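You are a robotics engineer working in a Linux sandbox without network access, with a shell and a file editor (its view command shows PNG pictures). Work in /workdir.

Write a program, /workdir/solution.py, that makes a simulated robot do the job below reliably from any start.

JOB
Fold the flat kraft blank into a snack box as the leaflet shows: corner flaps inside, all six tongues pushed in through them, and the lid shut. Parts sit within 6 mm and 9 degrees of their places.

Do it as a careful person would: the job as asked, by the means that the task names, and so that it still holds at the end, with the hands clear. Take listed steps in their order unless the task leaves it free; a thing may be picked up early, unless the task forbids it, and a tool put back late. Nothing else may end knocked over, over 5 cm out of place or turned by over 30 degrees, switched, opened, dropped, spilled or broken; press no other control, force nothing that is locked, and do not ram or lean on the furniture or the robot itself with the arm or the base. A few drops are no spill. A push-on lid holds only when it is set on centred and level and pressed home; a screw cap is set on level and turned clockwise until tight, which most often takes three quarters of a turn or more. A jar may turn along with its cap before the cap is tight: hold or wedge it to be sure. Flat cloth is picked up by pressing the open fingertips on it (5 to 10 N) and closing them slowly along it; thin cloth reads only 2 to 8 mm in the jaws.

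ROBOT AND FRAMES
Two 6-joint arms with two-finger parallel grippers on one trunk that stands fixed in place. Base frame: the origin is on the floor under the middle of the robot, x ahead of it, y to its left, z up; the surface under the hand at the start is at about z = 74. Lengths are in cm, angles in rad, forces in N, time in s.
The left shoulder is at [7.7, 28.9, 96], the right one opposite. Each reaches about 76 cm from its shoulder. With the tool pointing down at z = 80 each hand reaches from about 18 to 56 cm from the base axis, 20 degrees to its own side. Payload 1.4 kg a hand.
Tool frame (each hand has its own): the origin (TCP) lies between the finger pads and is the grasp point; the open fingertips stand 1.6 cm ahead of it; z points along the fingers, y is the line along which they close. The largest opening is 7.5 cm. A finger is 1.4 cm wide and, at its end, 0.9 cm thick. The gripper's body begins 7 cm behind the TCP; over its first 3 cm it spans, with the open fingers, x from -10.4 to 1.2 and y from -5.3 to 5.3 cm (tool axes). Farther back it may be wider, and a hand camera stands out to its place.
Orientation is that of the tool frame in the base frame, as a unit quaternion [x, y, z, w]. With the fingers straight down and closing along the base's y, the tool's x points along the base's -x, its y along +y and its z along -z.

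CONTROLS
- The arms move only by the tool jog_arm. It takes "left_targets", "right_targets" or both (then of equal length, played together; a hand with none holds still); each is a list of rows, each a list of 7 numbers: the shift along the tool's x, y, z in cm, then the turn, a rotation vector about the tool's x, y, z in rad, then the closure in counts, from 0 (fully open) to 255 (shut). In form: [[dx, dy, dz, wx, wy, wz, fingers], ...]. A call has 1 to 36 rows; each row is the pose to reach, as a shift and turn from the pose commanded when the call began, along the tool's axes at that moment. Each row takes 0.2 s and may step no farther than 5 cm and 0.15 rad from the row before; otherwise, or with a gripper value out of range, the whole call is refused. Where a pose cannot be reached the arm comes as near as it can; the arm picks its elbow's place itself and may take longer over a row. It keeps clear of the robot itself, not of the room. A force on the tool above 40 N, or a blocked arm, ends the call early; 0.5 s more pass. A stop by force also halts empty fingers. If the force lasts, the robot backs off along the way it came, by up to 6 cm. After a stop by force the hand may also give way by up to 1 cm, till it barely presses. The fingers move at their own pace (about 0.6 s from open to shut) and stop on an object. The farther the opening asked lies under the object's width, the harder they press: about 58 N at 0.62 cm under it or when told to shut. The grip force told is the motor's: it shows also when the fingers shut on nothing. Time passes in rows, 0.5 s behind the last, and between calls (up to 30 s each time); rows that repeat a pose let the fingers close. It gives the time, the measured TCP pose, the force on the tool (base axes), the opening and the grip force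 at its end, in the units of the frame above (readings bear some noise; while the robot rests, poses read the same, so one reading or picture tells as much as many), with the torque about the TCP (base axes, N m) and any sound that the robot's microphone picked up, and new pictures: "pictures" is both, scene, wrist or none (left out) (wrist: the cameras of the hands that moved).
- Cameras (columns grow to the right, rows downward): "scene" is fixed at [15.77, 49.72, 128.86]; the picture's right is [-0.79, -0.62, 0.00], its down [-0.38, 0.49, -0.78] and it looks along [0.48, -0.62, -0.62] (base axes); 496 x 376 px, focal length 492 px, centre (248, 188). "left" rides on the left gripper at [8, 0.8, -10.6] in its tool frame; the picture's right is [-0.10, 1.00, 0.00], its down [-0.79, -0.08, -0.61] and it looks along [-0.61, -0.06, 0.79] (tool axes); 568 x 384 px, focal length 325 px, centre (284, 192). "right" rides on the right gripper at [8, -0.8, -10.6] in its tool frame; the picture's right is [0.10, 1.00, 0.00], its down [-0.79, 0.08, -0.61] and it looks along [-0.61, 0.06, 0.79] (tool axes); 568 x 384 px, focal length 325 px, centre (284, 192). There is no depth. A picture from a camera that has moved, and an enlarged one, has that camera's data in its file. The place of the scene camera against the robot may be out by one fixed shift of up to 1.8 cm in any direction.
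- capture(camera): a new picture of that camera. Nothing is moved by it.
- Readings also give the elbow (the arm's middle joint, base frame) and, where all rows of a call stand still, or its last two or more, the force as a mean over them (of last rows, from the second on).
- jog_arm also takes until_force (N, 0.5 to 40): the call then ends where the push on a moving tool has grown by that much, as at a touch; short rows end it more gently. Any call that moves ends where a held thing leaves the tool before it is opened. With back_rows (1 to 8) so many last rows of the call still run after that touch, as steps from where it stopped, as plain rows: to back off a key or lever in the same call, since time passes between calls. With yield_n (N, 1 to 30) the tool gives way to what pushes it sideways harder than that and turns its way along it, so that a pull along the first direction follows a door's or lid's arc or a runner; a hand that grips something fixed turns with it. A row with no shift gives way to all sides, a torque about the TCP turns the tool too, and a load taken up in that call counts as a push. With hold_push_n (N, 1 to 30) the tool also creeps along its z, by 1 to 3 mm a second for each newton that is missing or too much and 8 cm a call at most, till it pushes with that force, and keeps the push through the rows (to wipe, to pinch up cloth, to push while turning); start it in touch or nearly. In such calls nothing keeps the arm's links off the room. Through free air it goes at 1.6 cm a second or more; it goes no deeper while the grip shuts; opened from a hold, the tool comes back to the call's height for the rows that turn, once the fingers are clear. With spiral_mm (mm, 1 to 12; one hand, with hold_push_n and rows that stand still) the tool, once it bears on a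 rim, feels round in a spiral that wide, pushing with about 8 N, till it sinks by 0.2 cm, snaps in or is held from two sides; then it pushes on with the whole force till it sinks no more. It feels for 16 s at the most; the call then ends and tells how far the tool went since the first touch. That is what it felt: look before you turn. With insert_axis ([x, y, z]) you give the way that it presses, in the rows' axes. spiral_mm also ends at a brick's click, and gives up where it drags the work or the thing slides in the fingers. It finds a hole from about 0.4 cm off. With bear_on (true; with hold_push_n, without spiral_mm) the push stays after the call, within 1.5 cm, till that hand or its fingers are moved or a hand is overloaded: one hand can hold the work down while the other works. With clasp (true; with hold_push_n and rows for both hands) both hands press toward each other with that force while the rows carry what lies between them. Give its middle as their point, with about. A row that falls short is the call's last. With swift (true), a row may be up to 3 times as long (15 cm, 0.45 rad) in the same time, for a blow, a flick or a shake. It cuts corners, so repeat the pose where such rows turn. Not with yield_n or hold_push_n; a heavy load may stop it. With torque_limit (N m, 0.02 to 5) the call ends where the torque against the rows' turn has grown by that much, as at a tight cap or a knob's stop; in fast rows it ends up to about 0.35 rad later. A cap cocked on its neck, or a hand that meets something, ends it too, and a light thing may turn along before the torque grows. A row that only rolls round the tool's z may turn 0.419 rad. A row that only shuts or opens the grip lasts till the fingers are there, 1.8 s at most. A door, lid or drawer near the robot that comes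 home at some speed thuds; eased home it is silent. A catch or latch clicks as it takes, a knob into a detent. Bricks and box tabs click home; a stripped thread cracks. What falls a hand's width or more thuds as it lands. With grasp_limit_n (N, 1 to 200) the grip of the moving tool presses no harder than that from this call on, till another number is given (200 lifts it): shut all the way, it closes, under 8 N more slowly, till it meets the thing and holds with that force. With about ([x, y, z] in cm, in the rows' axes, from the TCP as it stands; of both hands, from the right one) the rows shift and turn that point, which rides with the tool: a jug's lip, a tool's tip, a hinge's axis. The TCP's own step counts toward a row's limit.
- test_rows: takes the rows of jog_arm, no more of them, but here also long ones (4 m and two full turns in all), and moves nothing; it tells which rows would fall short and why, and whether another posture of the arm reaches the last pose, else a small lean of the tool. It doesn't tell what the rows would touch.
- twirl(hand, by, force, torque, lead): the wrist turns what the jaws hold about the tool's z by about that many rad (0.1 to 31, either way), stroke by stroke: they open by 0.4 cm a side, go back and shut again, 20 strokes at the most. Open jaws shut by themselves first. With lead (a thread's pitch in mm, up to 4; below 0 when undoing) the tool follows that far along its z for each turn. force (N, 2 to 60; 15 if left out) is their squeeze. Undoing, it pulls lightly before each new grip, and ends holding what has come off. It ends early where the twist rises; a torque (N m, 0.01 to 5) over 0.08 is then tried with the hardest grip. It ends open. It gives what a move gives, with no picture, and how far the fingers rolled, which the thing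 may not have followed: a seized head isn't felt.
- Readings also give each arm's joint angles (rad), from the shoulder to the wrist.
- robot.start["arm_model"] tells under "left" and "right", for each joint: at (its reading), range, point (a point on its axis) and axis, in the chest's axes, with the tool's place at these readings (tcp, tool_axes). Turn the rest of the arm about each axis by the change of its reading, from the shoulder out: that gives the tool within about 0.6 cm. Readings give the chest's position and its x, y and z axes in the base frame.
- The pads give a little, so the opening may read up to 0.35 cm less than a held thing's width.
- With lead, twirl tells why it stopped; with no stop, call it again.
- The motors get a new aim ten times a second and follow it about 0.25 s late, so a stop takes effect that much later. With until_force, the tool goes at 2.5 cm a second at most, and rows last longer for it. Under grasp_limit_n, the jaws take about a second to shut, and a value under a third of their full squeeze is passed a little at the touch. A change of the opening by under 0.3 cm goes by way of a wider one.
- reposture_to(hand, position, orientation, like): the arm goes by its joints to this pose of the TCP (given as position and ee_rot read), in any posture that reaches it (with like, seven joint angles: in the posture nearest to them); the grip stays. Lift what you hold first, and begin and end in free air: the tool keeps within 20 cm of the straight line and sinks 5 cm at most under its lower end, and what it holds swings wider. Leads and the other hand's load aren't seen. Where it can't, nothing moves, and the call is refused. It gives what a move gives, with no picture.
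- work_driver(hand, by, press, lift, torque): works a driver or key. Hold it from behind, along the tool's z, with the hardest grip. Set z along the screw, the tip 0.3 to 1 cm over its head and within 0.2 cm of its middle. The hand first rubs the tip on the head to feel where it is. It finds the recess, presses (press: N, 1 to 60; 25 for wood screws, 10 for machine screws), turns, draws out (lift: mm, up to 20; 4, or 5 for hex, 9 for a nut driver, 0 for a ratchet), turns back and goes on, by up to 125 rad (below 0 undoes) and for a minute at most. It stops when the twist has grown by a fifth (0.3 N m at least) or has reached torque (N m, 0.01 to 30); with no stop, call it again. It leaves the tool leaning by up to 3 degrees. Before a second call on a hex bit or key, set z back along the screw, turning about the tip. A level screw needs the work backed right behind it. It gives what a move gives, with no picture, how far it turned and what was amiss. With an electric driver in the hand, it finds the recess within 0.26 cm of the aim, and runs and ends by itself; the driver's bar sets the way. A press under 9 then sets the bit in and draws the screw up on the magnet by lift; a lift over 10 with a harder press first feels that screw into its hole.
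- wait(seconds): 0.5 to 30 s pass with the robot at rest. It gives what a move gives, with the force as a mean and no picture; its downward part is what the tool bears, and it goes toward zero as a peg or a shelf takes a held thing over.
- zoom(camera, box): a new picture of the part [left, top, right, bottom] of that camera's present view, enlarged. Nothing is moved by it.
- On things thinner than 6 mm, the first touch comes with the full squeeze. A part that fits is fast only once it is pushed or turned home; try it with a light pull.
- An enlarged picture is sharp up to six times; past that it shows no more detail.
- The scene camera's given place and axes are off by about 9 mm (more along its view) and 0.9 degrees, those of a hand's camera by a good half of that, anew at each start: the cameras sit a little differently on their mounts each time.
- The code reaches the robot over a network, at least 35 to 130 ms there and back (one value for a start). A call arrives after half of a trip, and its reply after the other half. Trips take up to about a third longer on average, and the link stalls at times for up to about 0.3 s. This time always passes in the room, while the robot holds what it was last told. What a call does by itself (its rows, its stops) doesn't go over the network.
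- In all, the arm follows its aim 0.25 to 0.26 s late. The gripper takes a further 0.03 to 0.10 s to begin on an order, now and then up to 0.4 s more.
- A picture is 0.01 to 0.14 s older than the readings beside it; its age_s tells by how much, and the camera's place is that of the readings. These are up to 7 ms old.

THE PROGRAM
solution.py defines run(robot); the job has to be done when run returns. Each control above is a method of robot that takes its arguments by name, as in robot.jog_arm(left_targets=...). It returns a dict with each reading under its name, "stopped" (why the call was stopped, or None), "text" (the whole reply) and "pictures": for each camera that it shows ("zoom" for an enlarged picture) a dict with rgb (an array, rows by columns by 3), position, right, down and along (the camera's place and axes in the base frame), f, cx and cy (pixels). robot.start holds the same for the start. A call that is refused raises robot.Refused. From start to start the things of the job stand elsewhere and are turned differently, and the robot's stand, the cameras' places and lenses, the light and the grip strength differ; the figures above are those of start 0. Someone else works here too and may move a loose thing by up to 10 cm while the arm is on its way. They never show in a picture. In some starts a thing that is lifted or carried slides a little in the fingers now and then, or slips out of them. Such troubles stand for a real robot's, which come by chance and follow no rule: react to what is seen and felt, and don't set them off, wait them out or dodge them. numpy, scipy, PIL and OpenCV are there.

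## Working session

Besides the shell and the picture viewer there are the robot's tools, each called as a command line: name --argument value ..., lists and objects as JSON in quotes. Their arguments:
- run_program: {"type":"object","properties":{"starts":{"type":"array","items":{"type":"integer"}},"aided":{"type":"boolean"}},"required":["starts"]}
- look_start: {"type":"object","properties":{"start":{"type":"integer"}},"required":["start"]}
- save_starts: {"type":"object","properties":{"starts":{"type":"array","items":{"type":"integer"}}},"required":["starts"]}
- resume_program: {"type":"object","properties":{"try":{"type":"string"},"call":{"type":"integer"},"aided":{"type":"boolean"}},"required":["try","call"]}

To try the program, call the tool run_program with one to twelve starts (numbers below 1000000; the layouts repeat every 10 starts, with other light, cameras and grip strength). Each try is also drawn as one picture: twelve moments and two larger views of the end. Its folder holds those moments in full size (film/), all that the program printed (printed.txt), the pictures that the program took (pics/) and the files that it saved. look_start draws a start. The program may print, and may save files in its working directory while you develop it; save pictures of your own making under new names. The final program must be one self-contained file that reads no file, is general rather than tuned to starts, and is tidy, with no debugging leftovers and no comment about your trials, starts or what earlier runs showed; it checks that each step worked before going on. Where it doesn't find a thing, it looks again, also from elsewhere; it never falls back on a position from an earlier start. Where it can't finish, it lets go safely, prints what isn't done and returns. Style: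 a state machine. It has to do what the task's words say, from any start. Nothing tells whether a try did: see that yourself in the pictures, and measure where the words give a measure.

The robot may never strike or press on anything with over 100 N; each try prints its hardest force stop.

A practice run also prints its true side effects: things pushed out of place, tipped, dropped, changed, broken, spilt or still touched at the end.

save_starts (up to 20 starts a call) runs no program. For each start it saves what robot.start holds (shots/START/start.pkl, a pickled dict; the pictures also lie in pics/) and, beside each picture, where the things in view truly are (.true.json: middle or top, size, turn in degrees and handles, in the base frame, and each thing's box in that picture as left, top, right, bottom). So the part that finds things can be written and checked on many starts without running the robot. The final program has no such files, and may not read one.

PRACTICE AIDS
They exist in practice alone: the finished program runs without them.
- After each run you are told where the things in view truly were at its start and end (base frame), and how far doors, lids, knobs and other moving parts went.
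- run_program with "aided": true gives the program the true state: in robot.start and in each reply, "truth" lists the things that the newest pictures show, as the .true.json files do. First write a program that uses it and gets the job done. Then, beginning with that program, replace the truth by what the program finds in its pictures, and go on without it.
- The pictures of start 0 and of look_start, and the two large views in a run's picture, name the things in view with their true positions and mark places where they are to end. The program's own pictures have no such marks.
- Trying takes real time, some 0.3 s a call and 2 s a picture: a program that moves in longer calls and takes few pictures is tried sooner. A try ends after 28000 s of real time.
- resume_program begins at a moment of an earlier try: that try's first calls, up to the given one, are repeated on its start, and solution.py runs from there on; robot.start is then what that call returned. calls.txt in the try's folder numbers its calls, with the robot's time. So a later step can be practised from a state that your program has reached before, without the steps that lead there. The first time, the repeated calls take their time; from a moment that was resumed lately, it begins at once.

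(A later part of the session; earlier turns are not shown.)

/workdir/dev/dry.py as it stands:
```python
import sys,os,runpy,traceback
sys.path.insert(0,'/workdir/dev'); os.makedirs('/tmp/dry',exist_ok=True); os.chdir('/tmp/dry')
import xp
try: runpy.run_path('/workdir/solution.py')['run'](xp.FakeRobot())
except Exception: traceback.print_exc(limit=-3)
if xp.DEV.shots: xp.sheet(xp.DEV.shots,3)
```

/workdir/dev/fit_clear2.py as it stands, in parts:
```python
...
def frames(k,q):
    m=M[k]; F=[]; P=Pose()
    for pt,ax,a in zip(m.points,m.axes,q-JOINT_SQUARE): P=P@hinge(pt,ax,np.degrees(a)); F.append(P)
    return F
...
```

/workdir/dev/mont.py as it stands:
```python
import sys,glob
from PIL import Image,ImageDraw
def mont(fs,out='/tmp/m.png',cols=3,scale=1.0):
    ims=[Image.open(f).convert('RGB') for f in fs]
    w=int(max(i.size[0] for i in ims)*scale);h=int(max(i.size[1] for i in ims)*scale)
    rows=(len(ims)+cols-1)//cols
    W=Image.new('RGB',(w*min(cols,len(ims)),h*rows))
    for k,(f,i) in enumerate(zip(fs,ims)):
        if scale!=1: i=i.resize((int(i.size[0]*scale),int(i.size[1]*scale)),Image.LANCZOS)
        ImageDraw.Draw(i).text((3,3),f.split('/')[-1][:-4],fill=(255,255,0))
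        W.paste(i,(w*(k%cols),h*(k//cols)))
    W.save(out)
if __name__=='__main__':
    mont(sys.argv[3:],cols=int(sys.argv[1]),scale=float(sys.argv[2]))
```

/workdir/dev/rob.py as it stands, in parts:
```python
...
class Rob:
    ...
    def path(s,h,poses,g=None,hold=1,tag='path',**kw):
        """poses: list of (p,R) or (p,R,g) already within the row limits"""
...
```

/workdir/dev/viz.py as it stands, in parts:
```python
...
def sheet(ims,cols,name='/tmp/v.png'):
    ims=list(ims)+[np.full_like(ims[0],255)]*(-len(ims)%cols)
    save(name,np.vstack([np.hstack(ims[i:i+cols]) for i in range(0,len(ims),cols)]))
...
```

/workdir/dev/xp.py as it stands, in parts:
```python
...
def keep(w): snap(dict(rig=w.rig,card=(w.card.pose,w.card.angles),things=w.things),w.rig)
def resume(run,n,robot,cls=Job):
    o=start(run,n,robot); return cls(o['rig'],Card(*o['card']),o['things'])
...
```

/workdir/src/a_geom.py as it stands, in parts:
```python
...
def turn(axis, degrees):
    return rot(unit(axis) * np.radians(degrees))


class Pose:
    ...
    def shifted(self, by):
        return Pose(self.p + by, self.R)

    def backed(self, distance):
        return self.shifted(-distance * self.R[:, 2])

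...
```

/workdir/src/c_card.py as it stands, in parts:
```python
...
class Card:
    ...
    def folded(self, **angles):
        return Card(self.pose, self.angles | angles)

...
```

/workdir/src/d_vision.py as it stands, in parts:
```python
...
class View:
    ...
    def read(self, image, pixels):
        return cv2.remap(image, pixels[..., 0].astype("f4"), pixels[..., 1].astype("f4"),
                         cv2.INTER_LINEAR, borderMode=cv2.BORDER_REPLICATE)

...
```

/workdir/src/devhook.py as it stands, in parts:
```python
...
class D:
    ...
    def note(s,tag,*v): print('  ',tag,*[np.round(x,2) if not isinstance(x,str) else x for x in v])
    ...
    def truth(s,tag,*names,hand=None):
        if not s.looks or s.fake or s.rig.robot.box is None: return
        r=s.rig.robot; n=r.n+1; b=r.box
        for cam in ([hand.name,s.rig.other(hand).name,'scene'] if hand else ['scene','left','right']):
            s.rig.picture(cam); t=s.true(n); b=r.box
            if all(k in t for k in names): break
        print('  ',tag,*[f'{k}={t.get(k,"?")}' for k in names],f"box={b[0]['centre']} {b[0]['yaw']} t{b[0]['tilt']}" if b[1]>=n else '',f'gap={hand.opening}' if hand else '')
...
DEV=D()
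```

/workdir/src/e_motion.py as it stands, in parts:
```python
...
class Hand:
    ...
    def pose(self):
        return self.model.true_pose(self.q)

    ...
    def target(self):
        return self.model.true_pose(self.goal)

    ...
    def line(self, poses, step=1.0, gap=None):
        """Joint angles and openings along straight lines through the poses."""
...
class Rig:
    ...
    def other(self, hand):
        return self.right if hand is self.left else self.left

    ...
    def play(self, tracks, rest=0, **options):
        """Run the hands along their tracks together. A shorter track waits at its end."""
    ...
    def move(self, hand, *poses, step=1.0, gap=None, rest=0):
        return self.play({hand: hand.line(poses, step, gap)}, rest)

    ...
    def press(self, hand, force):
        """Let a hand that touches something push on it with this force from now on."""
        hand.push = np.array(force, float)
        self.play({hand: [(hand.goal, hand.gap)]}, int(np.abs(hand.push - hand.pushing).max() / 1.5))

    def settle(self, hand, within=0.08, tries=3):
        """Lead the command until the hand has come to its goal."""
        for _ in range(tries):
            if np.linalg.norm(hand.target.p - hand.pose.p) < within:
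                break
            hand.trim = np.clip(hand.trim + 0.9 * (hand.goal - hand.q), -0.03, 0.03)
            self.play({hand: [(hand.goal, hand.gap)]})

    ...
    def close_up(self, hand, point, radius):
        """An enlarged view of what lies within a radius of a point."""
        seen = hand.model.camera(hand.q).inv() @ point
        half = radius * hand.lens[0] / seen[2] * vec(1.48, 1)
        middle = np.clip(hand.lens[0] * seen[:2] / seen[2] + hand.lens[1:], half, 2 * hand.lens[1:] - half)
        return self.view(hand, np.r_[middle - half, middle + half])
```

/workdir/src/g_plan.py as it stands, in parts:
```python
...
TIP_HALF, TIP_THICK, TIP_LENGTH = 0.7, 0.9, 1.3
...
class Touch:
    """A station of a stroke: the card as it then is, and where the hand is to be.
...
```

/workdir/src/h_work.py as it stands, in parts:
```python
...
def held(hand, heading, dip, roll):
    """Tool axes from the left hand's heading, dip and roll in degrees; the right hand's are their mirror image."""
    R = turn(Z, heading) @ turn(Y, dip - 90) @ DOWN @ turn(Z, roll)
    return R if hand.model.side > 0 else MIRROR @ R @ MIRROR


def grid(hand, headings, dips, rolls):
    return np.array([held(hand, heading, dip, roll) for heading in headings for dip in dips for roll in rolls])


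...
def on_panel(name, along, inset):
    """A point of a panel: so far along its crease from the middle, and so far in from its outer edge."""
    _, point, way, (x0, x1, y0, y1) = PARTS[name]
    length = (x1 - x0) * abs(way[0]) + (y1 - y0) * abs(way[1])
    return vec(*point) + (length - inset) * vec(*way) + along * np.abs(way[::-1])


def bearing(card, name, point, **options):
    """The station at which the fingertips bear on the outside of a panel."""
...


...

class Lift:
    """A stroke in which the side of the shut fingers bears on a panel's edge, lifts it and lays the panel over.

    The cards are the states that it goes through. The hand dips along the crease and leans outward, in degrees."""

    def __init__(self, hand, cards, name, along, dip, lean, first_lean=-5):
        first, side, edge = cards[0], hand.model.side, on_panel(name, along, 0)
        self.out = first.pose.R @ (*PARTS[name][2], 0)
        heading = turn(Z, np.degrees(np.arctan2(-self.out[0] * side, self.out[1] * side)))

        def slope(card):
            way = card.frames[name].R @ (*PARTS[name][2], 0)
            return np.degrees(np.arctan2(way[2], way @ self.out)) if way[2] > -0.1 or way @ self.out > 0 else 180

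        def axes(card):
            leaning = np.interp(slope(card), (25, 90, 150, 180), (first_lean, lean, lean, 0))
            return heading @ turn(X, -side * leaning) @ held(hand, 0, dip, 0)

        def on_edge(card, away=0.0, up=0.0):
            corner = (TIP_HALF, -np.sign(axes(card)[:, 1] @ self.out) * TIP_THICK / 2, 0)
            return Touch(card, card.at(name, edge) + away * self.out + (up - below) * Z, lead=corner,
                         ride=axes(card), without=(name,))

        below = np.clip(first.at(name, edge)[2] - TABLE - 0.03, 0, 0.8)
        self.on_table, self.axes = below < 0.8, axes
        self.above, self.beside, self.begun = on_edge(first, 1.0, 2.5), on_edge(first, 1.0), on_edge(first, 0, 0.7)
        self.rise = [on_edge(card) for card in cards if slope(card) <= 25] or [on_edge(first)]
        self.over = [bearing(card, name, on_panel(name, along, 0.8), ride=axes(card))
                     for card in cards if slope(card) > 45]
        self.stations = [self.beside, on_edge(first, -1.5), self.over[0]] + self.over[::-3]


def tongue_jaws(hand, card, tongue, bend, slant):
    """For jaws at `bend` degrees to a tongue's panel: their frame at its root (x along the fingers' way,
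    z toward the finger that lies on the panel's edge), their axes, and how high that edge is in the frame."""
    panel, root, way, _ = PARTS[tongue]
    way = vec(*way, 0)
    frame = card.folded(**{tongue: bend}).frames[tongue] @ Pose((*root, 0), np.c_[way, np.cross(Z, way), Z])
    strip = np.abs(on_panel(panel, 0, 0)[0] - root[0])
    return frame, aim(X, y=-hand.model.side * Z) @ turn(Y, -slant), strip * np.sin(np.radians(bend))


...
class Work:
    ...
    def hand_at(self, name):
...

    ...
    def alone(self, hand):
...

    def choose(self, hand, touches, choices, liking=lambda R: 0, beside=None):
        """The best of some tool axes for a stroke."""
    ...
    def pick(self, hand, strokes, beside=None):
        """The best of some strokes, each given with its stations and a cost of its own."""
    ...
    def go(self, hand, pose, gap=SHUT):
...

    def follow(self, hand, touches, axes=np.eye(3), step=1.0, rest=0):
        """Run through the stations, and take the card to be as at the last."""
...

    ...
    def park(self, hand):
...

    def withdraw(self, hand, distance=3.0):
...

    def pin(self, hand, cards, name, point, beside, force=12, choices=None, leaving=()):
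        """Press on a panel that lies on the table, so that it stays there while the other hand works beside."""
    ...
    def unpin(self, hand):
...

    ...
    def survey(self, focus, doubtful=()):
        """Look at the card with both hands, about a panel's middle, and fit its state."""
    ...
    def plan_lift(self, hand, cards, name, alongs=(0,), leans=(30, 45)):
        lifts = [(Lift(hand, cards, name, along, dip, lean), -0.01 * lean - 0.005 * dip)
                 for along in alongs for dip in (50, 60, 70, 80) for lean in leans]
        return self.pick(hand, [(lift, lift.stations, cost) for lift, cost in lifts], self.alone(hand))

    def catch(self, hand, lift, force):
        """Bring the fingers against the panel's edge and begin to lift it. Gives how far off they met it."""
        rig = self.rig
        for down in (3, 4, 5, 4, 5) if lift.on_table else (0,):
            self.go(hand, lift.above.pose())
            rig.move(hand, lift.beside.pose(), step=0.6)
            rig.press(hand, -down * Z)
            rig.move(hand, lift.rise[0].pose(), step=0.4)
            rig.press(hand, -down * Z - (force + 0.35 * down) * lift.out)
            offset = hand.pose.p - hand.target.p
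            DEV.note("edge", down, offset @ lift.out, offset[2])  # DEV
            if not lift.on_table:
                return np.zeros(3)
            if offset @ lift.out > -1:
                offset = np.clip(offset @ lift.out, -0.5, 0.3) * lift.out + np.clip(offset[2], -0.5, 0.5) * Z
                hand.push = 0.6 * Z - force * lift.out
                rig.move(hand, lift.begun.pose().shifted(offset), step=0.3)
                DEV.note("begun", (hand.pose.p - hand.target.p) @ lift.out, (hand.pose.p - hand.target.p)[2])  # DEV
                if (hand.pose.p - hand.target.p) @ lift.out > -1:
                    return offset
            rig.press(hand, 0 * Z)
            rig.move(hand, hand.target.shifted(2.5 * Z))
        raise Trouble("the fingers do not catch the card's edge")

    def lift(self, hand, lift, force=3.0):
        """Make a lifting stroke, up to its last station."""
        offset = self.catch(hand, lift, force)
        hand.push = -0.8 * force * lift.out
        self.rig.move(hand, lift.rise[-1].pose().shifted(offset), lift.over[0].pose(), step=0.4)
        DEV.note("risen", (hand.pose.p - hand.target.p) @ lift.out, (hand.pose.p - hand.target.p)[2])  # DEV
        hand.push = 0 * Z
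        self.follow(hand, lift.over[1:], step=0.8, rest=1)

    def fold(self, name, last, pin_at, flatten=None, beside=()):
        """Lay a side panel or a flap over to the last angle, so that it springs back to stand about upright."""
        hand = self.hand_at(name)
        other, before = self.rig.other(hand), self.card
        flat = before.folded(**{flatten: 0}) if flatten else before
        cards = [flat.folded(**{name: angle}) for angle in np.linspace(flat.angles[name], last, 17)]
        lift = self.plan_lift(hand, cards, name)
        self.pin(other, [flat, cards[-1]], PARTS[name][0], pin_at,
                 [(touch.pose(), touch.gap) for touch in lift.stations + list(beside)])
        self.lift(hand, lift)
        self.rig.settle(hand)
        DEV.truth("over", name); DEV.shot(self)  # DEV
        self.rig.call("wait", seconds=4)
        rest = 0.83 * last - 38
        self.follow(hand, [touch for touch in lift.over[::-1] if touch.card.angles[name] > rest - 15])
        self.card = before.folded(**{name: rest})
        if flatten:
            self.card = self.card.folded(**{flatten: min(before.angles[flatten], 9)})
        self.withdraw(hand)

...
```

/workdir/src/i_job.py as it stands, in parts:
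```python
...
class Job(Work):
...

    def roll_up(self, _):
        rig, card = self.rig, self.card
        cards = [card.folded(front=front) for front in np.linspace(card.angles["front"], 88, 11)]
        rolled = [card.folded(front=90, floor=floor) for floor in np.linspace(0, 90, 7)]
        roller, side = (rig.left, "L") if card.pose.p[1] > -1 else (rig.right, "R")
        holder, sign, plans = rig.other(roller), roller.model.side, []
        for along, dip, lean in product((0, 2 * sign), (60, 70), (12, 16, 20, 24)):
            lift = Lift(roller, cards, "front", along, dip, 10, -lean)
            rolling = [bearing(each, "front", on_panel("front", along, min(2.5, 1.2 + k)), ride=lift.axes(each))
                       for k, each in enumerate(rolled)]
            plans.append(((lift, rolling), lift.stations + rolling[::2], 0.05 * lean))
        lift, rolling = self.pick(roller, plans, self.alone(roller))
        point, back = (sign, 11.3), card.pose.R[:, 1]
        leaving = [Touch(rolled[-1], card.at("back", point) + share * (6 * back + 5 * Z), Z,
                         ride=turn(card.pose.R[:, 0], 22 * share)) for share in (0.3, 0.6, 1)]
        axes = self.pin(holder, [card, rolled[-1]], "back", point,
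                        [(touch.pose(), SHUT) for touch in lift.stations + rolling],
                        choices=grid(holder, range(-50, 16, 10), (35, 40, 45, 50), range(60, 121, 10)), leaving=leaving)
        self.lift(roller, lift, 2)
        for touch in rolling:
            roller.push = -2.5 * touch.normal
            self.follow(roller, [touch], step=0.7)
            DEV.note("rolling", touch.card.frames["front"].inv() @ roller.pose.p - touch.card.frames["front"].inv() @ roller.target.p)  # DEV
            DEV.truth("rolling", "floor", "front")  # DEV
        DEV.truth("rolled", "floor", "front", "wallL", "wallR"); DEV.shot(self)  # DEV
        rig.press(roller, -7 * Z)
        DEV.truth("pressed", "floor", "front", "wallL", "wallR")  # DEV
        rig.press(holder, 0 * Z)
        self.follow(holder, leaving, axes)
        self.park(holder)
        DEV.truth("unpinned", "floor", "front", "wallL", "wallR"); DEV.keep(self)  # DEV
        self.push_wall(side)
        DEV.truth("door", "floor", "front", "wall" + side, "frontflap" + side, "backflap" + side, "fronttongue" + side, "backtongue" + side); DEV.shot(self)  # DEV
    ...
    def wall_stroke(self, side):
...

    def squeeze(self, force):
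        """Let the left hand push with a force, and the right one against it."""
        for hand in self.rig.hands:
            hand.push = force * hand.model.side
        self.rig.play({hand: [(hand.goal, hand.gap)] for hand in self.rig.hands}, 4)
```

```bash
cd /workdir; python3 - <<'E'
s=open('src/h_work.py').read()
old=s[s.index("class Lift:"):s.index("def tongue_jaws")]
new='''class Lift:
    """A stroke in which the side of the shut fingers bears on a panel's edge, lifts it and lays the panel over.

    The cards are the states that it goes through. The hand dips along the crease, and leans outward by so many
    degrees at the panel's slopes of 25, 90, 150 and 180. From the slope `upright` on, the fingertips bear on its face."""

    def __init__(self, hand, cards, name, along, dip, leans, upright=45, inset=0.8):
        first, side, edge = cards[0], hand.model.side, on_panel(name, along, 0)
        self.out = first.pose.R @ (*PARTS[name][2], 0)
        heading = turn(Z, np.degrees(np.arctan2(-self.out[0] * side, self.out[1] * side)))

        def slope(card):
            way = card.frames[name].R @ (*PARTS[name][2], 0)
            return np.degrees(np.arctan2(way[2], way @ self.out)) if way[2] > -0.1 or way @ self.out > 0 else 180

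        def axes(card):
            return heading @ turn(X, -side * np.interp(slope(card), (25, 90, 150, 180), leans)) @ held(hand, 0, dip, 0)

        def on_edge(card, away=0.0, up=0.0):
            corner = (TIP_HALF, -np.sign(axes(card)[:, 1] @ self.out) * TIP_THICK / 2, 0)
            return Touch(card, card.at(name, edge) + away * self.out + (up - below) * Z, lead=corner,
                         ride=axes(card), without=(name,))

        def on_face(card):
            point = on_panel(name, along, np.interp(slope(card), (90, 120), (0.8, inset)))
            return bearing(card, name, point, ride=axes(card))

        below = np.clip(first.at(name, edge)[2] - TABLE - 0.03, 0, 0.8)
        self.on_table = below < 0.8
        self.above, self.beside, self.begun = on_edge(first, 1.0, 2.5), on_edge(first, 1.0), on_edge(first, 0, 0.7)
        self.met = on_edge(first)
        self.rise = [on_edge(card) for card in cards if 16 < slope(card) <= upright - 20]
        self.over = [on_face(card) for card in cards if slope(card) > upright]
        self.stations = [self.beside, on_edge(first, -1.5), self.over[0]] + self.rise[::-3] + self.over[::-3]


'''
s=s.replace(old,new)
s=s.replace("Lift(hand, cards, name, along, dip, lean), -0.01","Lift(hand, cards, name, along, dip, (-5, lean, lean, 0)), -0.01")
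s=s.replace("rig.move(hand, lift.rise[0].pose(), step=0.4)","rig.move(hand, lift.met.pose(), step=0.4)")
old=s[s.index("    def lift(self"):s.index("    def fold(self")]
new='''    def lift(self, hand, lift, force=3.0):
        """Make a lifting stroke, up to where the fingertips come to bear on the panel's face."""
        offset = self.catch(hand, lift, force)
        hand.push = -0.8 * force * lift.out
        self.rig.move(hand, *[touch.pose().shifted(offset) for touch in lift.rise], lift.over[0].pose(), step=0.4)
        DEV.note("risen", (hand.pose.p - hand.target.p) @ lift.out, (hand.pose.p - hand.target.p)[2])  # DEV
        hand.push = 0 * Z

'''
s=s.replace(old,new)
s=s.replace("""        self.lift(hand, lift)
        self.rig.settle(hand)""","""        self.lift(hand, lift)
        self.follow(hand, lift.over[1:], step=0.8, rest=1)
        self.rig.settle(hand)""")
open('src/h_work.py','w').write(s)
s=open('src/i_job.py').read()
old=s[s.index("    def roll_up(self"):s.index("        DEV.truth(\"rolled\"")]
new='''    def roll_up(self, _):
        rig, card = self.rig, self.card
        cards = ([card.folded(front=front) for front in np.linspace(card.angles["front"], 90, 8)]
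                 + [card.folded(front=90, floor=floor) for floor in np.linspace(15, 90, 6)])
        roller, side = (rig.left, "L") if card.pose.p[1] > -1 else (rig.right, "R")
        holder, sign = rig.other(roller), roller.model.side
        lifts = [(Lift(roller, cards, "front", along, dip, (-lean, -lean / 2, 0, 0), 88, 2.5), 0.05 * lean)
                 for along, dip, lean in product((0, 2 * sign), (60, 70), (12, 16, 20, 24))]
        lift = self.pick(roller, [(lift, lift.stations, cost) for lift, cost in lifts], self.alone(roller))
        point, back = (sign, 11.3), card.pose.R[:, 1]
        leaving = [Touch(cards[-1], card.at("back", point) + share * (6 * back + 5 * Z), Z,
                         ride=turn(card.pose.R[:, 0], 22 * share)) for share in (0.3, 0.6, 1)]
        axes = self.pin(holder, [card, cards[-1]], "back", point, [(touch.pose(), SHUT) for touch in lift.stations],
                        choices=grid(holder, range(-50, 16, 10), (35, 40, 45, 50), range(60, 121, 10)), leaving=leaving)
        self.lift(roller, lift, 2)
        for touch in lift.over:
            roller.push = -2.5 * touch.normal
            self.follow(roller, [touch], step=0.7)
            DEV.note("rolling", touch.card.frames["front"].inv() @ roller.pose.p - touch.card.frames["front"].inv() @ roller.target.p)  # DEV
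            DEV.truth("rolling", "floor", "front")  # DEV
'''
s=s.replace(old,new)
open('src/i_job.py','w').write(s)
E
time python3 dev/dry.py | tail -30
```

```text
   choose L (-65, 78, 0) -0.3/-4.5
   choose R (-65, 62, 0) -0.1/-3.2
   pick L (-46, 62, 47) 0.9/-0.4
   choose R (-30, 40, 70) -0.1/-0.4
   edge 0 0.0 0.0
   risen 0.0 0.0
   rolling [0. 0. 0.]
   rolling [0. 0. 0.]
   rolling [0. 0. 0.]
   rolling [0. 0. 0.]
   rolling [0. 0. 0.]
   rolling [0. 0. 0.]
   rolling [0. 0. 0.]
SNAP dry call 421 
   choose R (-75, 20, -60) -1.2/-0.9
   choose L (-65, 78, 0) -0.3/-4.5
   choose R (-65, 62, 0) -0.1/-3.2
SNAP dry call 434 
real	0m18.430s
user	0m18.024s
sys	0m0.474s
```

resume_program --try "052_start7" --call 394 --aided true

```text
start 7: the program ran to its end; ended at 824 s after 54 calls; force stops 0; side effects: none; picture: runs/054_start7/film.png
truly, at the start (base frame, cm): kraft snack box middle [44.6, -4.2, 74.0], turned -1.0 degrees; kraft snack box left back tongue middle [33.1, 0.0, 75.0], turned to -0.0 degrees (shut 65.0, open 0.0); kraft snack box left lid skirt middle [36.1, 13.9, 74.3], turned to 12.0 degrees (shut 90.0, open 0.0); kraft snack box left back corner flap middle [36.3, 4.5, 74.0], turned to 0.0 degrees (shut 90.0, open 0.0); kraft snack box left lid tongue middle [35.9, 17.7, 74.4], turned to -0.0 degrees (shut 36.0, open 0.0); kraft snack box left front corner flap middle [34.7, -12.6, 74.7], turned to -0.0 degrees (shut 90.0, open 0.0); kraft snack box left front tongue middle [32.9, -7.8, 75.0], turned to -0.0 degrees (shut 65.0, open 0.0); kraft snack box left lid corner flap middle [36.1, 21.2, 74.3], turned to -0.0 degrees (shut 90.0, open 0.0); kraft snack box left wall middle [34.7, -4.0, 74.7], turned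 to 11.9 degrees (shut 90.0, open 0.0); kraft snack box front wall middle [44.3, -13.0, 74.7], turned to 11.8 degrees (shut 90.0, open 0.0); kraft snack box lid middle [45.0, 13.7, 74.0], turned to -0.0 degrees (shut 90.0, open 0.0); kraft snack box back wall middle [44.8, 4.7, 74.0], turned to -0.0 degrees (shut 90.0, open 0.0); large gold collar middle [43.5, -30.0, 75.7], turned -90.0 degrees; kraft snack box lid lip middle [45.2, 21.0, 74.4], turned to 12.0 degrees (shut 90.0, open 0.0); kraft snack box right front corner flap middle [54.0, -13.1, 74.7], turned to -0.0 degrees (shut 90.0, open 0.0); kraft snack box right back corner flap middle [53.2, 4.0, 74.0], turned to 0.0 degrees (shut 90.0, open 0.0)
truly, at the end (base frame, cm): kraft snack box middle [43.6, 0.4, 79.7], turned 89.0 degrees; kraft snack box right front tongue middle [38.9, 8.6, 83.8], turned to 60.2 degrees (shut 65.0, open 0.0); kraft snack box front wall middle [40.6, 0.4, 85.7], turned to 87.7 degrees (shut 90.0, open 0.0); kraft snack box right front corner flap middle [40.8, 7.2, 82.8], turned to 89.4 degrees (shut 90.0, open 0.0); kraft snack box left front corner flap middle [40.5, -6.3, 82.8], turned to 90.1 degrees (shut 90.0, open 0.0); kraft snack box left wall middle [40.4, -6.8, 79.8], turned to 82.5 degrees (shut 90.0, open 0.0); kraft snack box right wall middle [41.0, 8.4, 79.8], turned to 68.7 degrees (shut 90.0, open 0.0); kraft snack box left back tongue middle [38.1, -6.4, 76.0], turned to 61.0 degrees (shut 65.0, open 0.0); kraft snack box right back tongue middle [38.6, 8.6, 76.0], turned to 61.8 degrees (shut 65.0, open 0.0); kraft snack box left back corner flap middle [40.4, -6.4, 75.7], turned to 88.7 degrees (shut 90.0, open 0.0); kraft snack box right back corner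 flap middle [40.8, 7.3, 75.7], turned to 87.6 degrees (shut 90.0, open 0.0); kraft snack box left lid skirt middle [30.9, -8.3, 74.4], turned to 12.0 degrees (shut 90.0, open 0.0); kraft snack box left lid tongue middle [27.2, -8.5, 74.4], turned to -0.0 degrees (shut 36.0, open 0.0); kraft snack box right lid skirt middle [31.4, 9.6, 74.4], turned to 12.0 degrees (shut 90.0, open 0.0); kraft snack box left lid corner flap middle [23.6, -8.3, 74.3], turned to 0.0 degrees (shut 90.0, open 0.0); kraft snack box right lid tongue middle [27.6, 10.0, 74.4], turned to -0.0 degrees (shut 36.0, open 0.0)
truly, parts that move: kraft snack box left back tongue turns from 65 (shut) to 0 (open) degrees: -0 at the start, -0 to 61.1 on the way, 61 at the end; kraft snack box left lid skirt turns from 90 (shut) to 0 (open) degrees: 12 at the start, 12 to 12 on the way, 12 at the end; kraft snack box left back corner flap turns from 90 (shut) to 0 (open) degrees: 0 at the start, 0 to 89.1 on the way, 88.7 at the end; kraft snack box left lid tongue turns from 36 (shut) to 0 (open) degrees: -0 at the start, -0 to -0 on the way, -0 at the end; kraft snack box left front corner flap turns from 90 (shut) to 0 (open) degrees: -0 at the start, -0 to 90.1 on the way, 90.1 at the end; kraft snack box left front tongue turns from 65 (shut) to 0 (open) degrees: -0 at the start, -0 to 59.3 on the way, 59.3 at the end; kraft snack box left lid corner flap turns from 90 (shut) to 0 (open) degrees: -0 at the start, -0 to -0 on the way, 0 at the end; kraft snack box left wall turns from 90 (shut) to 0 (open) degrees: 11.9 at the start, 11.9 to 82.5 on the way, 82.5 at the end
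   choose L (-65, 78, 0) -0.3/-4.5
   choose R (-65, 62, 0) -0.1/-3.2
  SEEN 400 t=10 (1267, 1401) [48.4  0.6] 90.3 fronttongueL=65(59) backtongueL=65(61) fronttongueR=65(60) backtongueR=65(62)
   pick L (-46, 62, 47) 0.9/-0.4
   choose R (-30, 40, 70) -0.1/-0.4
   edge 0 0.44 0.75
   risen -0.37 -0.07
   rolling [-0.4   0.08  0.53]
   rolling floor=4.3 front=91.1 box=[49.1, -0.1, 74.5] 90.0 t4 
   rolling [-0.41  0.11  0.44]
   rolling floor=15.9 front=91.1 box=[48.9, -0.1, 75.6] 90.0 t16 
   rolling [-0.3   0.06  0.35]
   rolling floor=27.9 front=91.1 box=[48.5, -0.1, 76.7] 90.0 t28 
   rolling [-0.35 -0.05  0.36]
   rolling floor=44.6 front=91.1 box=[47.5, -0.1, 78.0] 90.0 t45 
   rolling [-0.29 -0.42  0.57]
   rolling floor=62.7 front=91.1 box=[46.0, -0.1, 79.1] 90.0 t63 
   rolling [-0.17 -0.56  0.61]
   rolling floor=79.3 front=91.1 box=[44.5, -0.1, 79.7] 90.0 t79 
   rolling [-0.25  0.04  0.15]
   rolling floor=90.6 front=91.1 box=[43.3, -0.1, 79.8] 90.0 t91 
   rolled floor=90.6 front=91.1 wallL=65.3 wallR=64.2 box=[43.3, -0.1, 79.8] 90.0 t91 
   pressed floor=90.6 front=91.1 wallL=65.3 wallR=64.2 box=[43.4, -0.1, 79.7] 90.0 t91 
   unpinned floor=90.7 front=91.1 wallL=65.0 wallR=64.5 box=[43.4, 0.0, 79.7] 90.0 t91 
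SNAP 054_start7 call 431 
   choose R (-75, 20, -60) -1.2/-0.9
   shut wallL=82.4 frontflapL=89.9 backflapL=89.1 box=[43.4, 0.1, 79.7] 90.0 t91 gap=0.0
   door floor=90.6 front=91.1 wallL=82.5 frontflapL=89.9 backflapL=89.1 fronttongueL=? backtongueL=61.1 box=[43.4, 0.2, 79.7] 89.0 t91 
   choose L (-65, 78, 0) -0.3/-4.5
   choose R (-65, 62, 0) -0.1/-3.2
  SEEN 448 t=95 (955, 1090) [48.3  1. ] 89.5 front=88 wallL=83 backflapL=84(89) backtongueL=65(61) wallR=68 backflapR=88 fronttongueR=65(60) backtongueR=65(62)
SNAP 054_start7 call 448
```

View /workdir/runs/054_start7/seen_448.png

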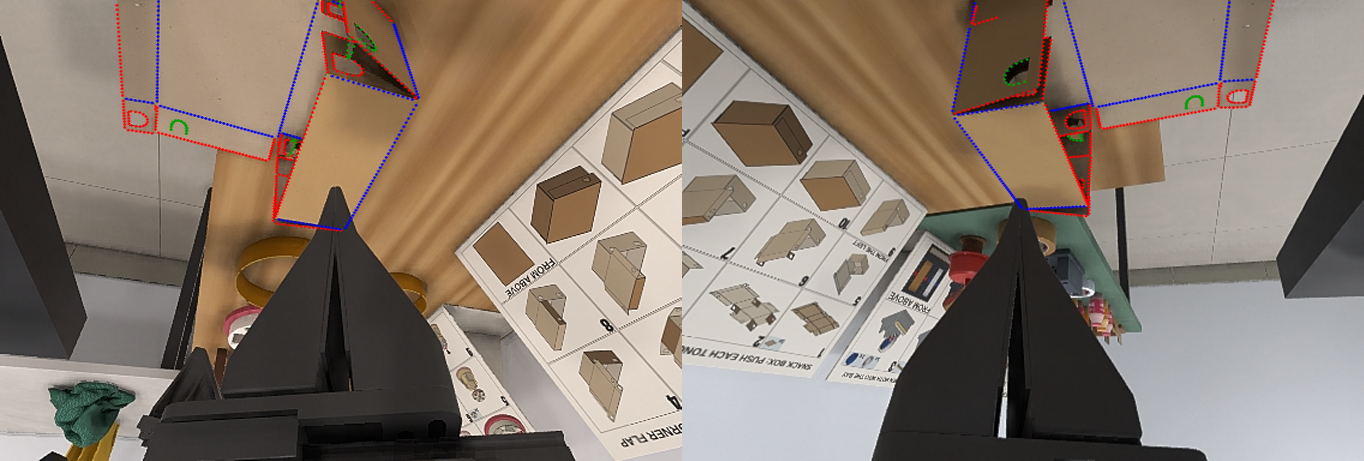

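```bash
cd /workdir; cat > solution.py <<'E'
import sys
sys.path.insert(0,'/workdir/dev')
from xp import *
def run(robot):
    w=resume('054_start7',448,robot); DEV.verbose=True; rig=w.rig
    w.survey('front',['wallL','wallR'])
    def zooms(tag):
        if DEV.fake: return
        ims=[]
        for h in rig.hands:
            for t in ('fronttongue','backtongue'):
                for n in 'LR':
                    ims.append(cv2.resize(rig.close_up(h,w.card.at(t+n,TONGUES[t+n].mean(0)),2.2).rgb,(340,230)))
        sheet(ims,4,tag+'.png')
    zooms('z0')
    side='R'; hand=w.hand_at(side); other=rig.other(hand)
    st,ax=w.wall_stroke('L'); w.follow(other,st[:1],ax,0.5); so,ao=st,ax
    st,ax=w.wall_stroke('R'); w.follow(hand,st[:3],ax,0.4,1)
    N=("floor","front","wallL","wallR","frontflapL","backflapL","frontflapR","backflapR")
    DEV.truth('near',*N)
    rig.play({hand:hand.line([st[-1].pose(ax)],0.3),other:other.line([so[-1].pose(ao)],0.3)})
    for f in (0,2,4,6,9,12):
        w.squeeze(-f*st[-1].normal); DEV.truth(f'sq{f}',*N); print((rig.left.pose.p-rig.right.pose.p)[1].round(2))
    w.squeeze(0*Z); w.squeeze(0*Z)
    rig.play({each: each.line([each.target.backed(3)], 0.7) for each in rig.hands})
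    w.card=w.card.folded(wallL=88,wallR=88)
    w.survey("front", ["floor", "front", "wallL", "wallR"]); zooms('z1'); keep(w)
E
time python3 dev/dry.py | tail -30
```

```text
   choose L (-65, 78, 0) -0.3/-4.5
   choose R (-65, 62, 0) -0.1/-3.2
   choose R (-90, 20, -90) -1.2/-1.0
   choose L (-90, 20, -90) -1.2/-0.9
14.53
14.53
14.53
14.53
14.53
14.53
   choose L (-65, 78, 0) -0.3/-4.5
   choose R (-65, 62, 0) -0.1/-3.2
SNAP dry call 474 
real	0m7.960s
user	0m7.839s
sys	0m0.214s
```

resume_program --try "054_start7" --call 448 --aided true

```text
start 7: the program ran to its end; ended at 895 s after 49 calls; force stops 0; side effects: none; picture: runs/055_start7/film.png
truly, at the start (base frame, cm): kraft snack box middle [44.6, -4.2, 74.0], turned -1.0 degrees; kraft snack box left back tongue middle [33.1, 0.0, 75.0], turned to -0.0 degrees (shut 65.0, open 0.0); kraft snack box left lid skirt middle [36.1, 13.9, 74.3], turned to 12.0 degrees (shut 90.0, open 0.0); kraft snack box left back corner flap middle [36.3, 4.5, 74.0], turned to 0.0 degrees (shut 90.0, open 0.0); kraft snack box left lid tongue middle [35.9, 17.7, 74.4], turned to -0.0 degrees (shut 36.0, open 0.0); kraft snack box left front corner flap middle [34.7, -12.6, 74.7], turned to -0.0 degrees (shut 90.0, open 0.0); kraft snack box left front tongue middle [32.9, -7.8, 75.0], turned to -0.0 degrees (shut 65.0, open 0.0); kraft snack box left lid corner flap middle [36.1, 21.2, 74.3], turned to -0.0 degrees (shut 90.0, open 0.0); kraft snack box left wall middle [34.7, -4.0, 74.7], turned to 11.9 degrees (shut 90.0, open 0.0); kraft snack box front wall middle [44.3, -13.0, 74.7], turned to 11.8 degrees (shut 90.0, open 0.0); kraft snack box lid middle [45.0, 13.7, 74.0], turned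 to -0.0 degrees (shut 90.0, open 0.0); kraft snack box back wall middle [44.8, 4.7, 74.0], turned to -0.0 degrees (shut 90.0, open 0.0); large gold collar middle [43.5, -30.0, 75.7], turned -90.0 degrees; kraft snack box lid lip middle [45.2, 21.0, 74.4], turned to 12.0 degrees (shut 90.0, open 0.0); kraft snack box right front corner flap middle [54.0, -13.1, 74.7], turned to -0.0 degrees (shut 90.0, open 0.0); kraft snack box right back corner flap middle [53.2, 4.0, 74.0], turned to 0.0 degrees (shut 90.0, open 0.0)
truly, at the end (base frame, cm): kraft snack box middle [43.5, 0.6, 79.7], turned 89.0 degrees; kraft snack box front wall middle [40.5, 0.6, 85.6], turned to 88.6 degrees (shut 90.0, open 0.0); kraft snack box left front corner flap middle [40.4, -5.8, 82.8], turned to 96.5 degrees (shut 90.0, open 0.0); kraft snack box right front corner flap middle [40.6, 6.7, 82.8], turned to 104.5 degrees (shut 90.0, open 0.0); kraft snack box left wall middle [40.4, -6.2, 79.8], turned to 90.6 degrees (shut 90.0, open 0.0); kraft snack box right wall middle [40.5, 7.5, 79.8], turned to 90.2 degrees (shut 90.0, open 0.0); kraft snack box left back tongue middle [38.1, -5.5, 76.0], turned to 61.5 degrees (shut 65.0, open 0.0); kraft snack box left back corner flap middle [40.4, -6.0, 75.7], turned to 95.8 degrees (shut 90.0, open 0.0); kraft snack box right back tongue middle [38.3, 6.9, 76.0], turned to 62.3 degrees (shut 65.0, open 0.0); kraft snack box right back corner flap middle [40.6, 7.4, 75.7], turned to 89.7 degrees (shut 90.0, open 0.0); kraft snack box left lid skirt middle [30.9, -8.2, 74.4], turned to 12.0 degrees (shut 90.0, open 0.0); kraft snack box left lid tongue middle [27.2, -8.4, 74.4], turned to -0.0 degrees (shut 36.0, open 0.0); kraft snack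 box right lid skirt middle [31.2, 9.7, 74.4], turned to 12.0 degrees (shut 90.0, open 0.0); kraft snack box left lid corner flap middle [23.6, -8.2, 74.3], turned to 0.0 degrees (shut 90.0, open 0.0); kraft snack box back wall middle [40.1, 0.6, 74.0], turned to 88.3 degrees (shut 90.0, open 0.0); kraft snack box right lid tongue middle [27.4, 10.0, 74.4], turned to -0.0 degrees (shut 36.0, open 0.0)
truly, parts that move: kraft snack box left back tongue turns from 65 (shut) to 0 (open) degrees: -0 at the start, -0 to 61.5 on the way, 61.5 at the end; kraft snack box left lid skirt turns from 90 (shut) to 0 (open) degrees: 12 at the start, 12 to 12 on the way, 12 at the end; kraft snack box left back corner flap turns from 90 (shut) to 0 (open) degrees: 0 at the start, 0 to 95.8 on the way, 95.8 at the end; kraft snack box left lid tongue turns from 36 (shut) to 0 (open) degrees: -0 at the start, -0 to -0 on the way, -0 at the end; kraft snack box left front corner flap turns from 90 (shut) to 0 (open) degrees: -0 at the start, -0 to 97.8 on the way, 96.5 at the end; kraft snack box left front tongue turns from 65 (shut) to 0 (open) degrees: -0 at the start, -0 to 61.3 on the way, 61.3 at the end; kraft snack box left lid corner flap turns from 90 (shut) to 0 (open) degrees: -0 at the start, -0 to -0 on the way, 0 at the end; kraft snack box left wall turns from 90 (shut) to 0 (open) degrees: 11.9 at the start, 11.9 to 90.6 on the way, 90.6 at the end
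   choose L (-65, 78, 0) -0.3/-4.5
   choose R (-65, 62, 0) -0.1/-3.2
  SEEN 454 t=81 (968, 1087) [48.3  1.1] 89.5 backflapL=82(89) backtongueL=65(61) fronttongueR=65(60) backtongueR=65(62)
   choose R (-90, 20, -90) -1.2/-0.9
   choose L (-90, 20, -90) -1.2/-0.9
   near floor=88.1 front=87.6 wallL=82.5 wallR=82.0 frontflapL=90.5 backflapL=88.7 frontflapR=89.8 backflapR=88.7 box=[43.5, 0.6, 79.7] 89.0 t88 
   sq0 floor=88.5 front=87.8 wallL=83.4 wallR=86.7 frontflapL=91.4 backflapL=88.9 frontflapR=98.7 backflapR=89.1 box=[43.7, 0.7, 79.8] 89.0 t89 
15.37
   sq2 floor=88.3 front=88.7 wallL=89.1 wallR=90.5 frontflapL=90.2 backflapL=89.3 frontflapR=104.9 backflapR=92.4 box=[43.5, 0.7, 79.8] 89.0 t88 
14.53
   sq4 floor=88.3 front=88.7 wallL=89.2 wallR=90.5 frontflapL=90.2 backflapL=89.3 frontflapR=105.1 backflapR=95.2 box=[43.4, 0.7, 79.8] 89.0 t88 
14.4
   sq6 floor=88.3 front=88.7 wallL=90.4 wallR=90.6 frontflapL=91.5 backflapL=91.1 frontflapR=105.1 backflapR=95.4 box=[43.5, 0.5, 79.8] 89.0 t88 
14.28
   sq9 floor=88.3 front=88.7 wallL=90.6 wallR=90.6 frontflapL=97.2 backflapL=95.3 frontflapR=105.1 backflapR=95.6 box=[43.4, 0.6, 79.9] 89.0 t89 
14.14
   sq12 floor=88.3 front=88.7 wallL=90.6 wallR=90.6 frontflapL=97.8 backflapL=95.7 frontflapR=105.2 backflapR=96.1 box=[43.4, 0.6, 79.9] 89.0 t88 
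14.01
   choose L (-65, 78, 0) -0.3/-4.5
   choose R (-65, 62, 0) -0.1/-3.2
  SEEN 489 t=140 (998, 1158) [48.1  1.3] 89.9 frontflapL=87(96) backflapL=80(96) backtongueL=65(62) wallR=91 frontflapR=90(104) fronttongueR=65(62) backtongueR=65(62)
SNAP 055_start7 call 497
```

```bash
cd /workdir/runs/055_start7; python3 ../../dev/mont.py 1 1 z0.png z1.png
```

```text
(no output)
```

View /tmp/m.png

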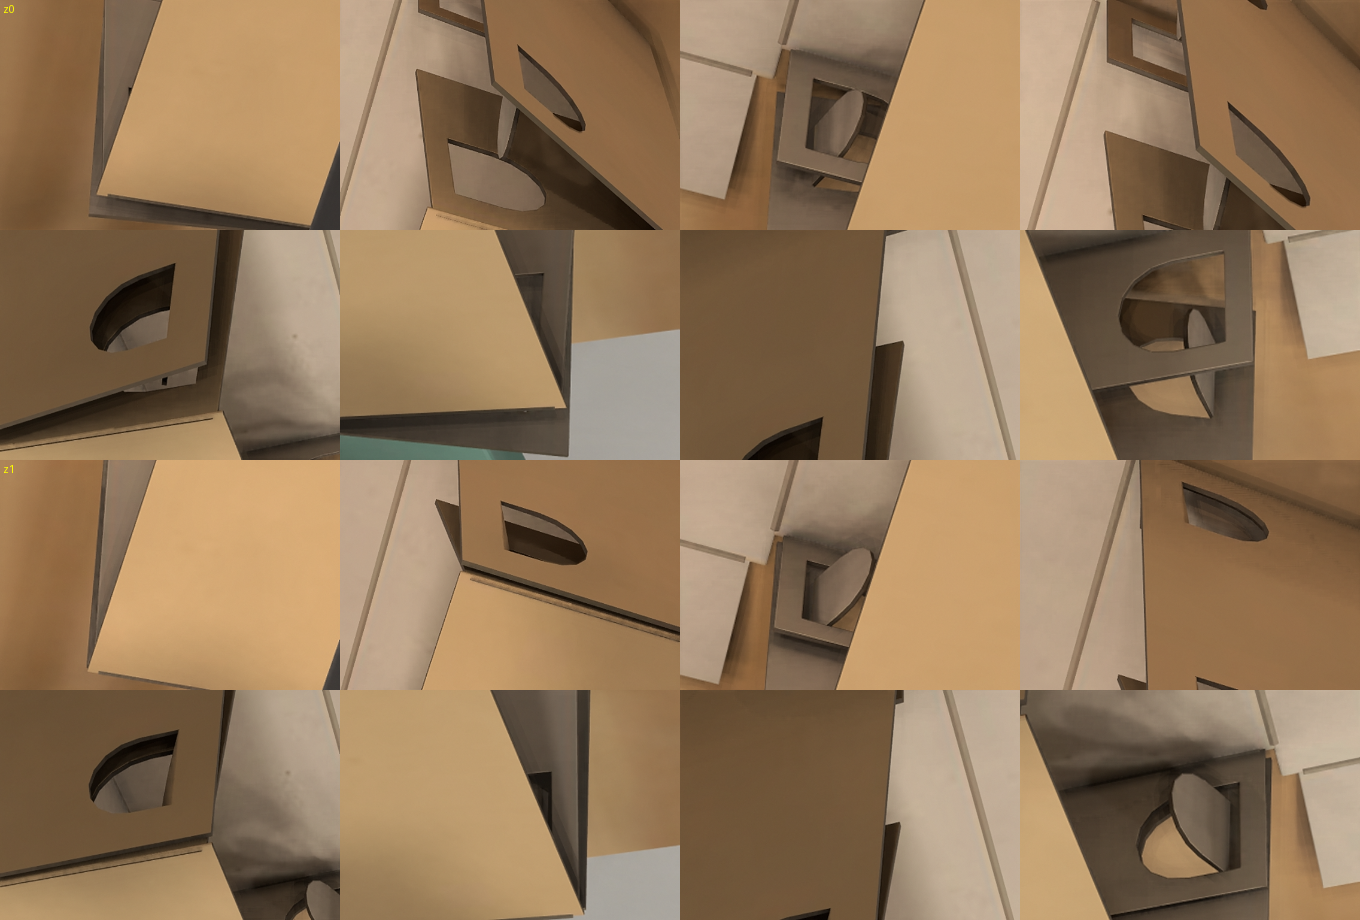

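```bash
cd /workdir; python3 - <<'E'
s=open('src/i_job.py').read()
old=s[s.index("            DEV.note(\"rolling\""):s.index("    def squeeze(self")]
new='''        rig.press(roller, -4 * Z)
        rig.press(holder, 0 * Z)
        self.follow(holder, leaving, axes)
        self.park(holder)
        DEV.truth("unpinned", "floor", "front", "wallL", "wallR")  # DEV
        self.push_wall(side)

    def wall_stroke(self, side, beside=None):
        wall, hand = "wall" + side, self.hand_at(side)
        stations = [bearing(self.card.folded(**{wall: angle}), wall, on_panel(wall, 0, 1.3))
                    for angle in np.linspace(self.card.angles[wall], 90, 4)]
        inward = stations[-1].normal
        return stations, self.choose(hand, stations, grid(hand, range(-90, -14, 15), (20, 30, 40), range(-120, 121, 30)),
                                     lambda R: R[:, :, 2] @ inward, beside)

    def push_wall(self, side):
        """While the other hand bears on the front wall, shut a side wall so that its tongues enter the flaps."""
        rig, hand = self.rig, self.hand_at(side)
        stations, axes = self.wall_stroke(side)
        self.go(hand, stations[0].pose(axes).shifted(2 * stations[0].normal))
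        self.follow(hand, stations, axes, 0.4, 1)
        for f in (0, 1.5, 3):  # DEV
            rig.press(hand, -f * stations[-1].normal)  # DEV
            DEV.truth("door", "floor", "front", "wall" + side, "frontflap" + side, "backflap" + side)  # DEV
        rig.press(hand, 0 * Z)
        self.withdraw(hand)
        self.unpin(rig.other(hand))
        self.survey("front", ["floor", "front", "wall" + side])

    def shut_wall(self, side):
        hand = self.hand_at(side)
        stations, axes = self.wall_stroke(side, self.alone(hand))
        self.pin(self.rig.other(hand), [self.card], "front", on_panel("front", 0, 3.5),
                 [(touch.pose(axes), SHUT) for touch in stations], 5)
        self.push_wall(side)

'''
s=s.replace(old,new)
open('src/i_job.py','w').write(s)
E
cat > solution.py <<'E'
import sys
sys.path.insert(0,'/workdir/dev')
from xp import *
def run(robot):
    w=resume('052_start7',394,robot); DEV.verbose=DEV.fake
    w.survey('floor',['wallL','wallR'])
    w.roll_up(None); keep(w); w.shut_wall('R'); keep(w)
    DEV.truth('end',"floor","front","wallL","wallR","frontflapL","backflapL","frontflapR","backflapR")
E
time python3 dev/dry.py | tail -30
```

```text
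   choose L (-65, 78, 0) -0.3/-4.5
   choose R (-65, 62, 0) -0.1/-3.2
   pick L (-46, 62, 47) 0.9/-0.4
   choose R (-30, 40, 70) -0.1/-0.4
   edge 0 0.0 0.0
   risen 0.0 0.0
   choose R (-75, 20, -60) -1.2/-0.9
   choose L (-65, 78, 0) -0.3/-4.5
   choose R (-65, 62, 0) -0.1/-3.2
SNAP dry call 436 
   choose L (-90, 20, -90) -1.2/-1.0
   choose R (-60, 75, -30) -0.3/-0.9
   choose L (-90, 20, -90) -1.2/-1.0
   choose L (-65, 78, 0) -0.3/-4.5
   choose R (-65, 62, 0) -0.1/-3.2
SNAP dry call 455 
real	0m23.640s
user	0m23.090s
sys	0m0.499s
```

resume_program --try "052_start7" --call 394 --aided true

```text
start 7: the program ran to its end; ended at 877 s after 71 calls; force stops 0; side effects: none; picture: runs/056_start7/film.png
truly, at the start (base frame, cm): kraft snack box middle [44.6, -4.2, 74.0], turned -1.0 degrees; kraft snack box left back tongue middle [33.1, 0.0, 75.0], turned to -0.0 degrees (shut 65.0, open 0.0); kraft snack box left lid skirt middle [36.1, 13.9, 74.3], turned to 12.0 degrees (shut 90.0, open 0.0); kraft snack box left back corner flap middle [36.3, 4.5, 74.0], turned to 0.0 degrees (shut 90.0, open 0.0); kraft snack box left lid tongue middle [35.9, 17.7, 74.4], turned to -0.0 degrees (shut 36.0, open 0.0); kraft snack box left front corner flap middle [34.7, -12.6, 74.7], turned to -0.0 degrees (shut 90.0, open 0.0); kraft snack box left front tongue middle [32.9, -7.8, 75.0], turned to -0.0 degrees (shut 65.0, open 0.0); kraft snack box left lid corner flap middle [36.1, 21.2, 74.3], turned to -0.0 degrees (shut 90.0, open 0.0); kraft snack box left wall middle [34.7, -4.0, 74.7], turned to 11.9 degrees (shut 90.0, open 0.0); kraft snack box front wall middle [44.3, -13.0, 74.7], turned to 11.8 degrees (shut 90.0, open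 0.0); kraft snack box lid middle [45.0, 13.7, 74.0], turned to -0.0 degrees (shut 90.0, open 0.0); kraft snack box back wall middle [44.8, 4.7, 74.0], turned to -0.0 degrees (shut 90.0, open 0.0); large gold collar middle [43.5, -30.0, 75.7], turned -90.0 degrees; kraft snack box lid lip middle [45.2, 21.0, 74.4], turned to 12.0 degrees (shut 90.0, open 0.0); kraft snack box right front corner flap middle [54.0, -13.1, 74.7], turned to -0.0 degrees (shut 90.0, open 0.0); kraft snack box right back corner flap middle [53.2, 4.0, 74.0], turned to 0.0 degrees (shut 90.0, open 0.0)
truly, at the end (base frame, cm): kraft snack box middle [44.1, 0.0, 79.7], turned 92.0 degrees; kraft snack box right front tongue middle [38.9, 6.8, 83.8], turned to 60.2 degrees (shut 65.0, open 0.0); kraft snack box left front corner flap middle [41.4, -6.8, 82.8], turned to 89.9 degrees (shut 90.0, open 0.0); kraft snack box front wall middle [41.2, -0.1, 85.7], turned to 87.8 degrees (shut 90.0, open 0.0); kraft snack box right front corner flap middle [40.9, 6.7, 82.8], turned to 89.7 degrees (shut 90.0, open 0.0); kraft snack box left wall middle [41.4, -7.3, 79.8], turned to 82.5 degrees (shut 90.0, open 0.0); kraft snack box right wall middle [40.9, 7.2, 79.8], turned to 82.4 degrees (shut 90.0, open 0.0); kraft snack box left back tongue middle [39.0, -7.1, 76.0], turned to 61.1 degrees (shut 65.0, open 0.0); kraft snack box left back corner flap middle [41.4, -6.9, 75.7], turned to 88.8 degrees (shut 90.0, open 0.0); kraft snack box right back tongue middle [38.6, 6.8, 76.0], turned to 61.8 degrees (shut 65.0, open 0.0); kraft snack box left lid skirt middle [32.0, -9.3, 74.4], turned to 12.0 degrees (shut 90.0, open 0.0); kraft snack box right back corner flap middle [40.9, 6.7, 75.7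], turned to 88.8 degrees (shut 90.0, open 0.0); kraft snack box left lid tongue middle [28.2, -9.7, 74.4], turned to -0.0 degrees (shut 36.0, open 0.0); kraft snack box right lid skirt middle [31.4, 8.6, 74.4], turned to 12.0 degrees (shut 90.0, open 0.0); kraft snack box left lid corner flap middle [24.7, -9.7, 74.3], turned to 0.0 degrees (shut 90.0, open 0.0); kraft snack box lid middle [31.7, -0.4, 74.0], turned to -0.0 degrees (shut 90.0, open 0.0)
truly, parts that move: kraft snack box left back tongue turns from 65 (shut) to 0 (open) degrees: -0 at the start, -0 to 61.2 on the way, 61.1 at the end; kraft snack box left lid skirt turns from 90 (shut) to 0 (open) degrees: 12 at the start, 12 to 12 on the way, 12 at the end; kraft snack box left back corner flap turns from 90 (shut) to 0 (open) degrees: 0 at the start, 0 to 89.1 on the way, 88.8 at the end; kraft snack box left lid tongue turns from 36 (shut) to 0 (open) degrees: -0 at the start, -0 to -0 on the way, -0 at the end; kraft snack box left front corner flap turns from 90 (shut) to 0 (open) degrees: -0 at the start, -0 to 89.9 on the way, 89.9 at the end; kraft snack box left front tongue turns from 65 (shut) to 0 (open) degrees: -0 at the start, -0 to 59.3 on the way, 59.3 at the end; kraft snack box left lid corner flap turns from 90 (shut) to 0 (open) degrees: -0 at the start, -0 to -0 on the way, 0 at the end; kraft snack box left wall turns from 90 (shut) to 0 (open) degrees: 11.9 at the start, 11.9 to 82.5 on the way, 82.5 at the end
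  SEEN 400 t=12 (1270, 1401) [48.4  0.5] 90.3 fronttongueL=65(59) backtongueL=65(61) fronttongueR=65(60) backtongueR=65(62)
   edge 0 0.35 0.51
   risen -0.25 0.31
   unpinned floor=90.6 front=91.1 wallL=65.0 wallR=64.7 box=[43.4, 0.0, 79.7] 90.0 t91 
   door floor=90.6 front=91.1 wallL=82.4 frontflapL=89.9 backflapL=89.1 box=[43.6, 0.2, 79.7] 90.0 t91 
   door floor=90.6 front=91.1 wallL=82.4 frontflapL=89.9 backflapL=89.1 box=[43.6, 0.3, 79.7] 90.0 t91 
   door floor=90.6 front=91.1 wallL=82.5 frontflapL=89.9 backflapL=89.1 box=[43.6, 0.3, 79.7] 90.0 t91 
  SEEN 440 t=122 (969, 1099) [48.5  1. ] 90.5 front=88 wallL=83 backflapL=82(89) fronttongueL=65(59) backtongueL=65(61) wallR=66 backflapR=88 fronttongueR=65(60) backtongueR=65(62)
SNAP 056_start7 call 440 
   door floor=90.6 front=91.1 wallR=82.3 frontflapR=89.5 backflapR=89.1 box=[43.8, 0.1, 79.7] 91.0 t91 
   door floor=90.6 front=91.1 wallR=82.3 frontflapR=89.5 backflapR=89.1 box=[43.8, 0.1, 79.7] 91.0 t91 
   door floor=90.6 front=91.1 wallR=82.4 frontflapR=89.5 backflapR=89.1 box=[43.8, 0.0, 79.7] 92.0 t90 
  SEEN 462 t=153 (971, 1115) [48.8  1. ] 92.6 wallL=91(82) frontflapL=70(90) backflapL=82(89) backtongueL=65(61) wallR=83 backflapR=91(89) fronttongueR=65(60) backtongueR=65(62)
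SNAP 056_start7 call 462 
   end floor=? front=87.8 wallL=82.5 wallR=82.4 frontflapL=89.9 backflapL=88.8 frontflapR=89.7 backflapR=88.8 box=[44.1, 0.0, 79.7] 92.0 t88
```

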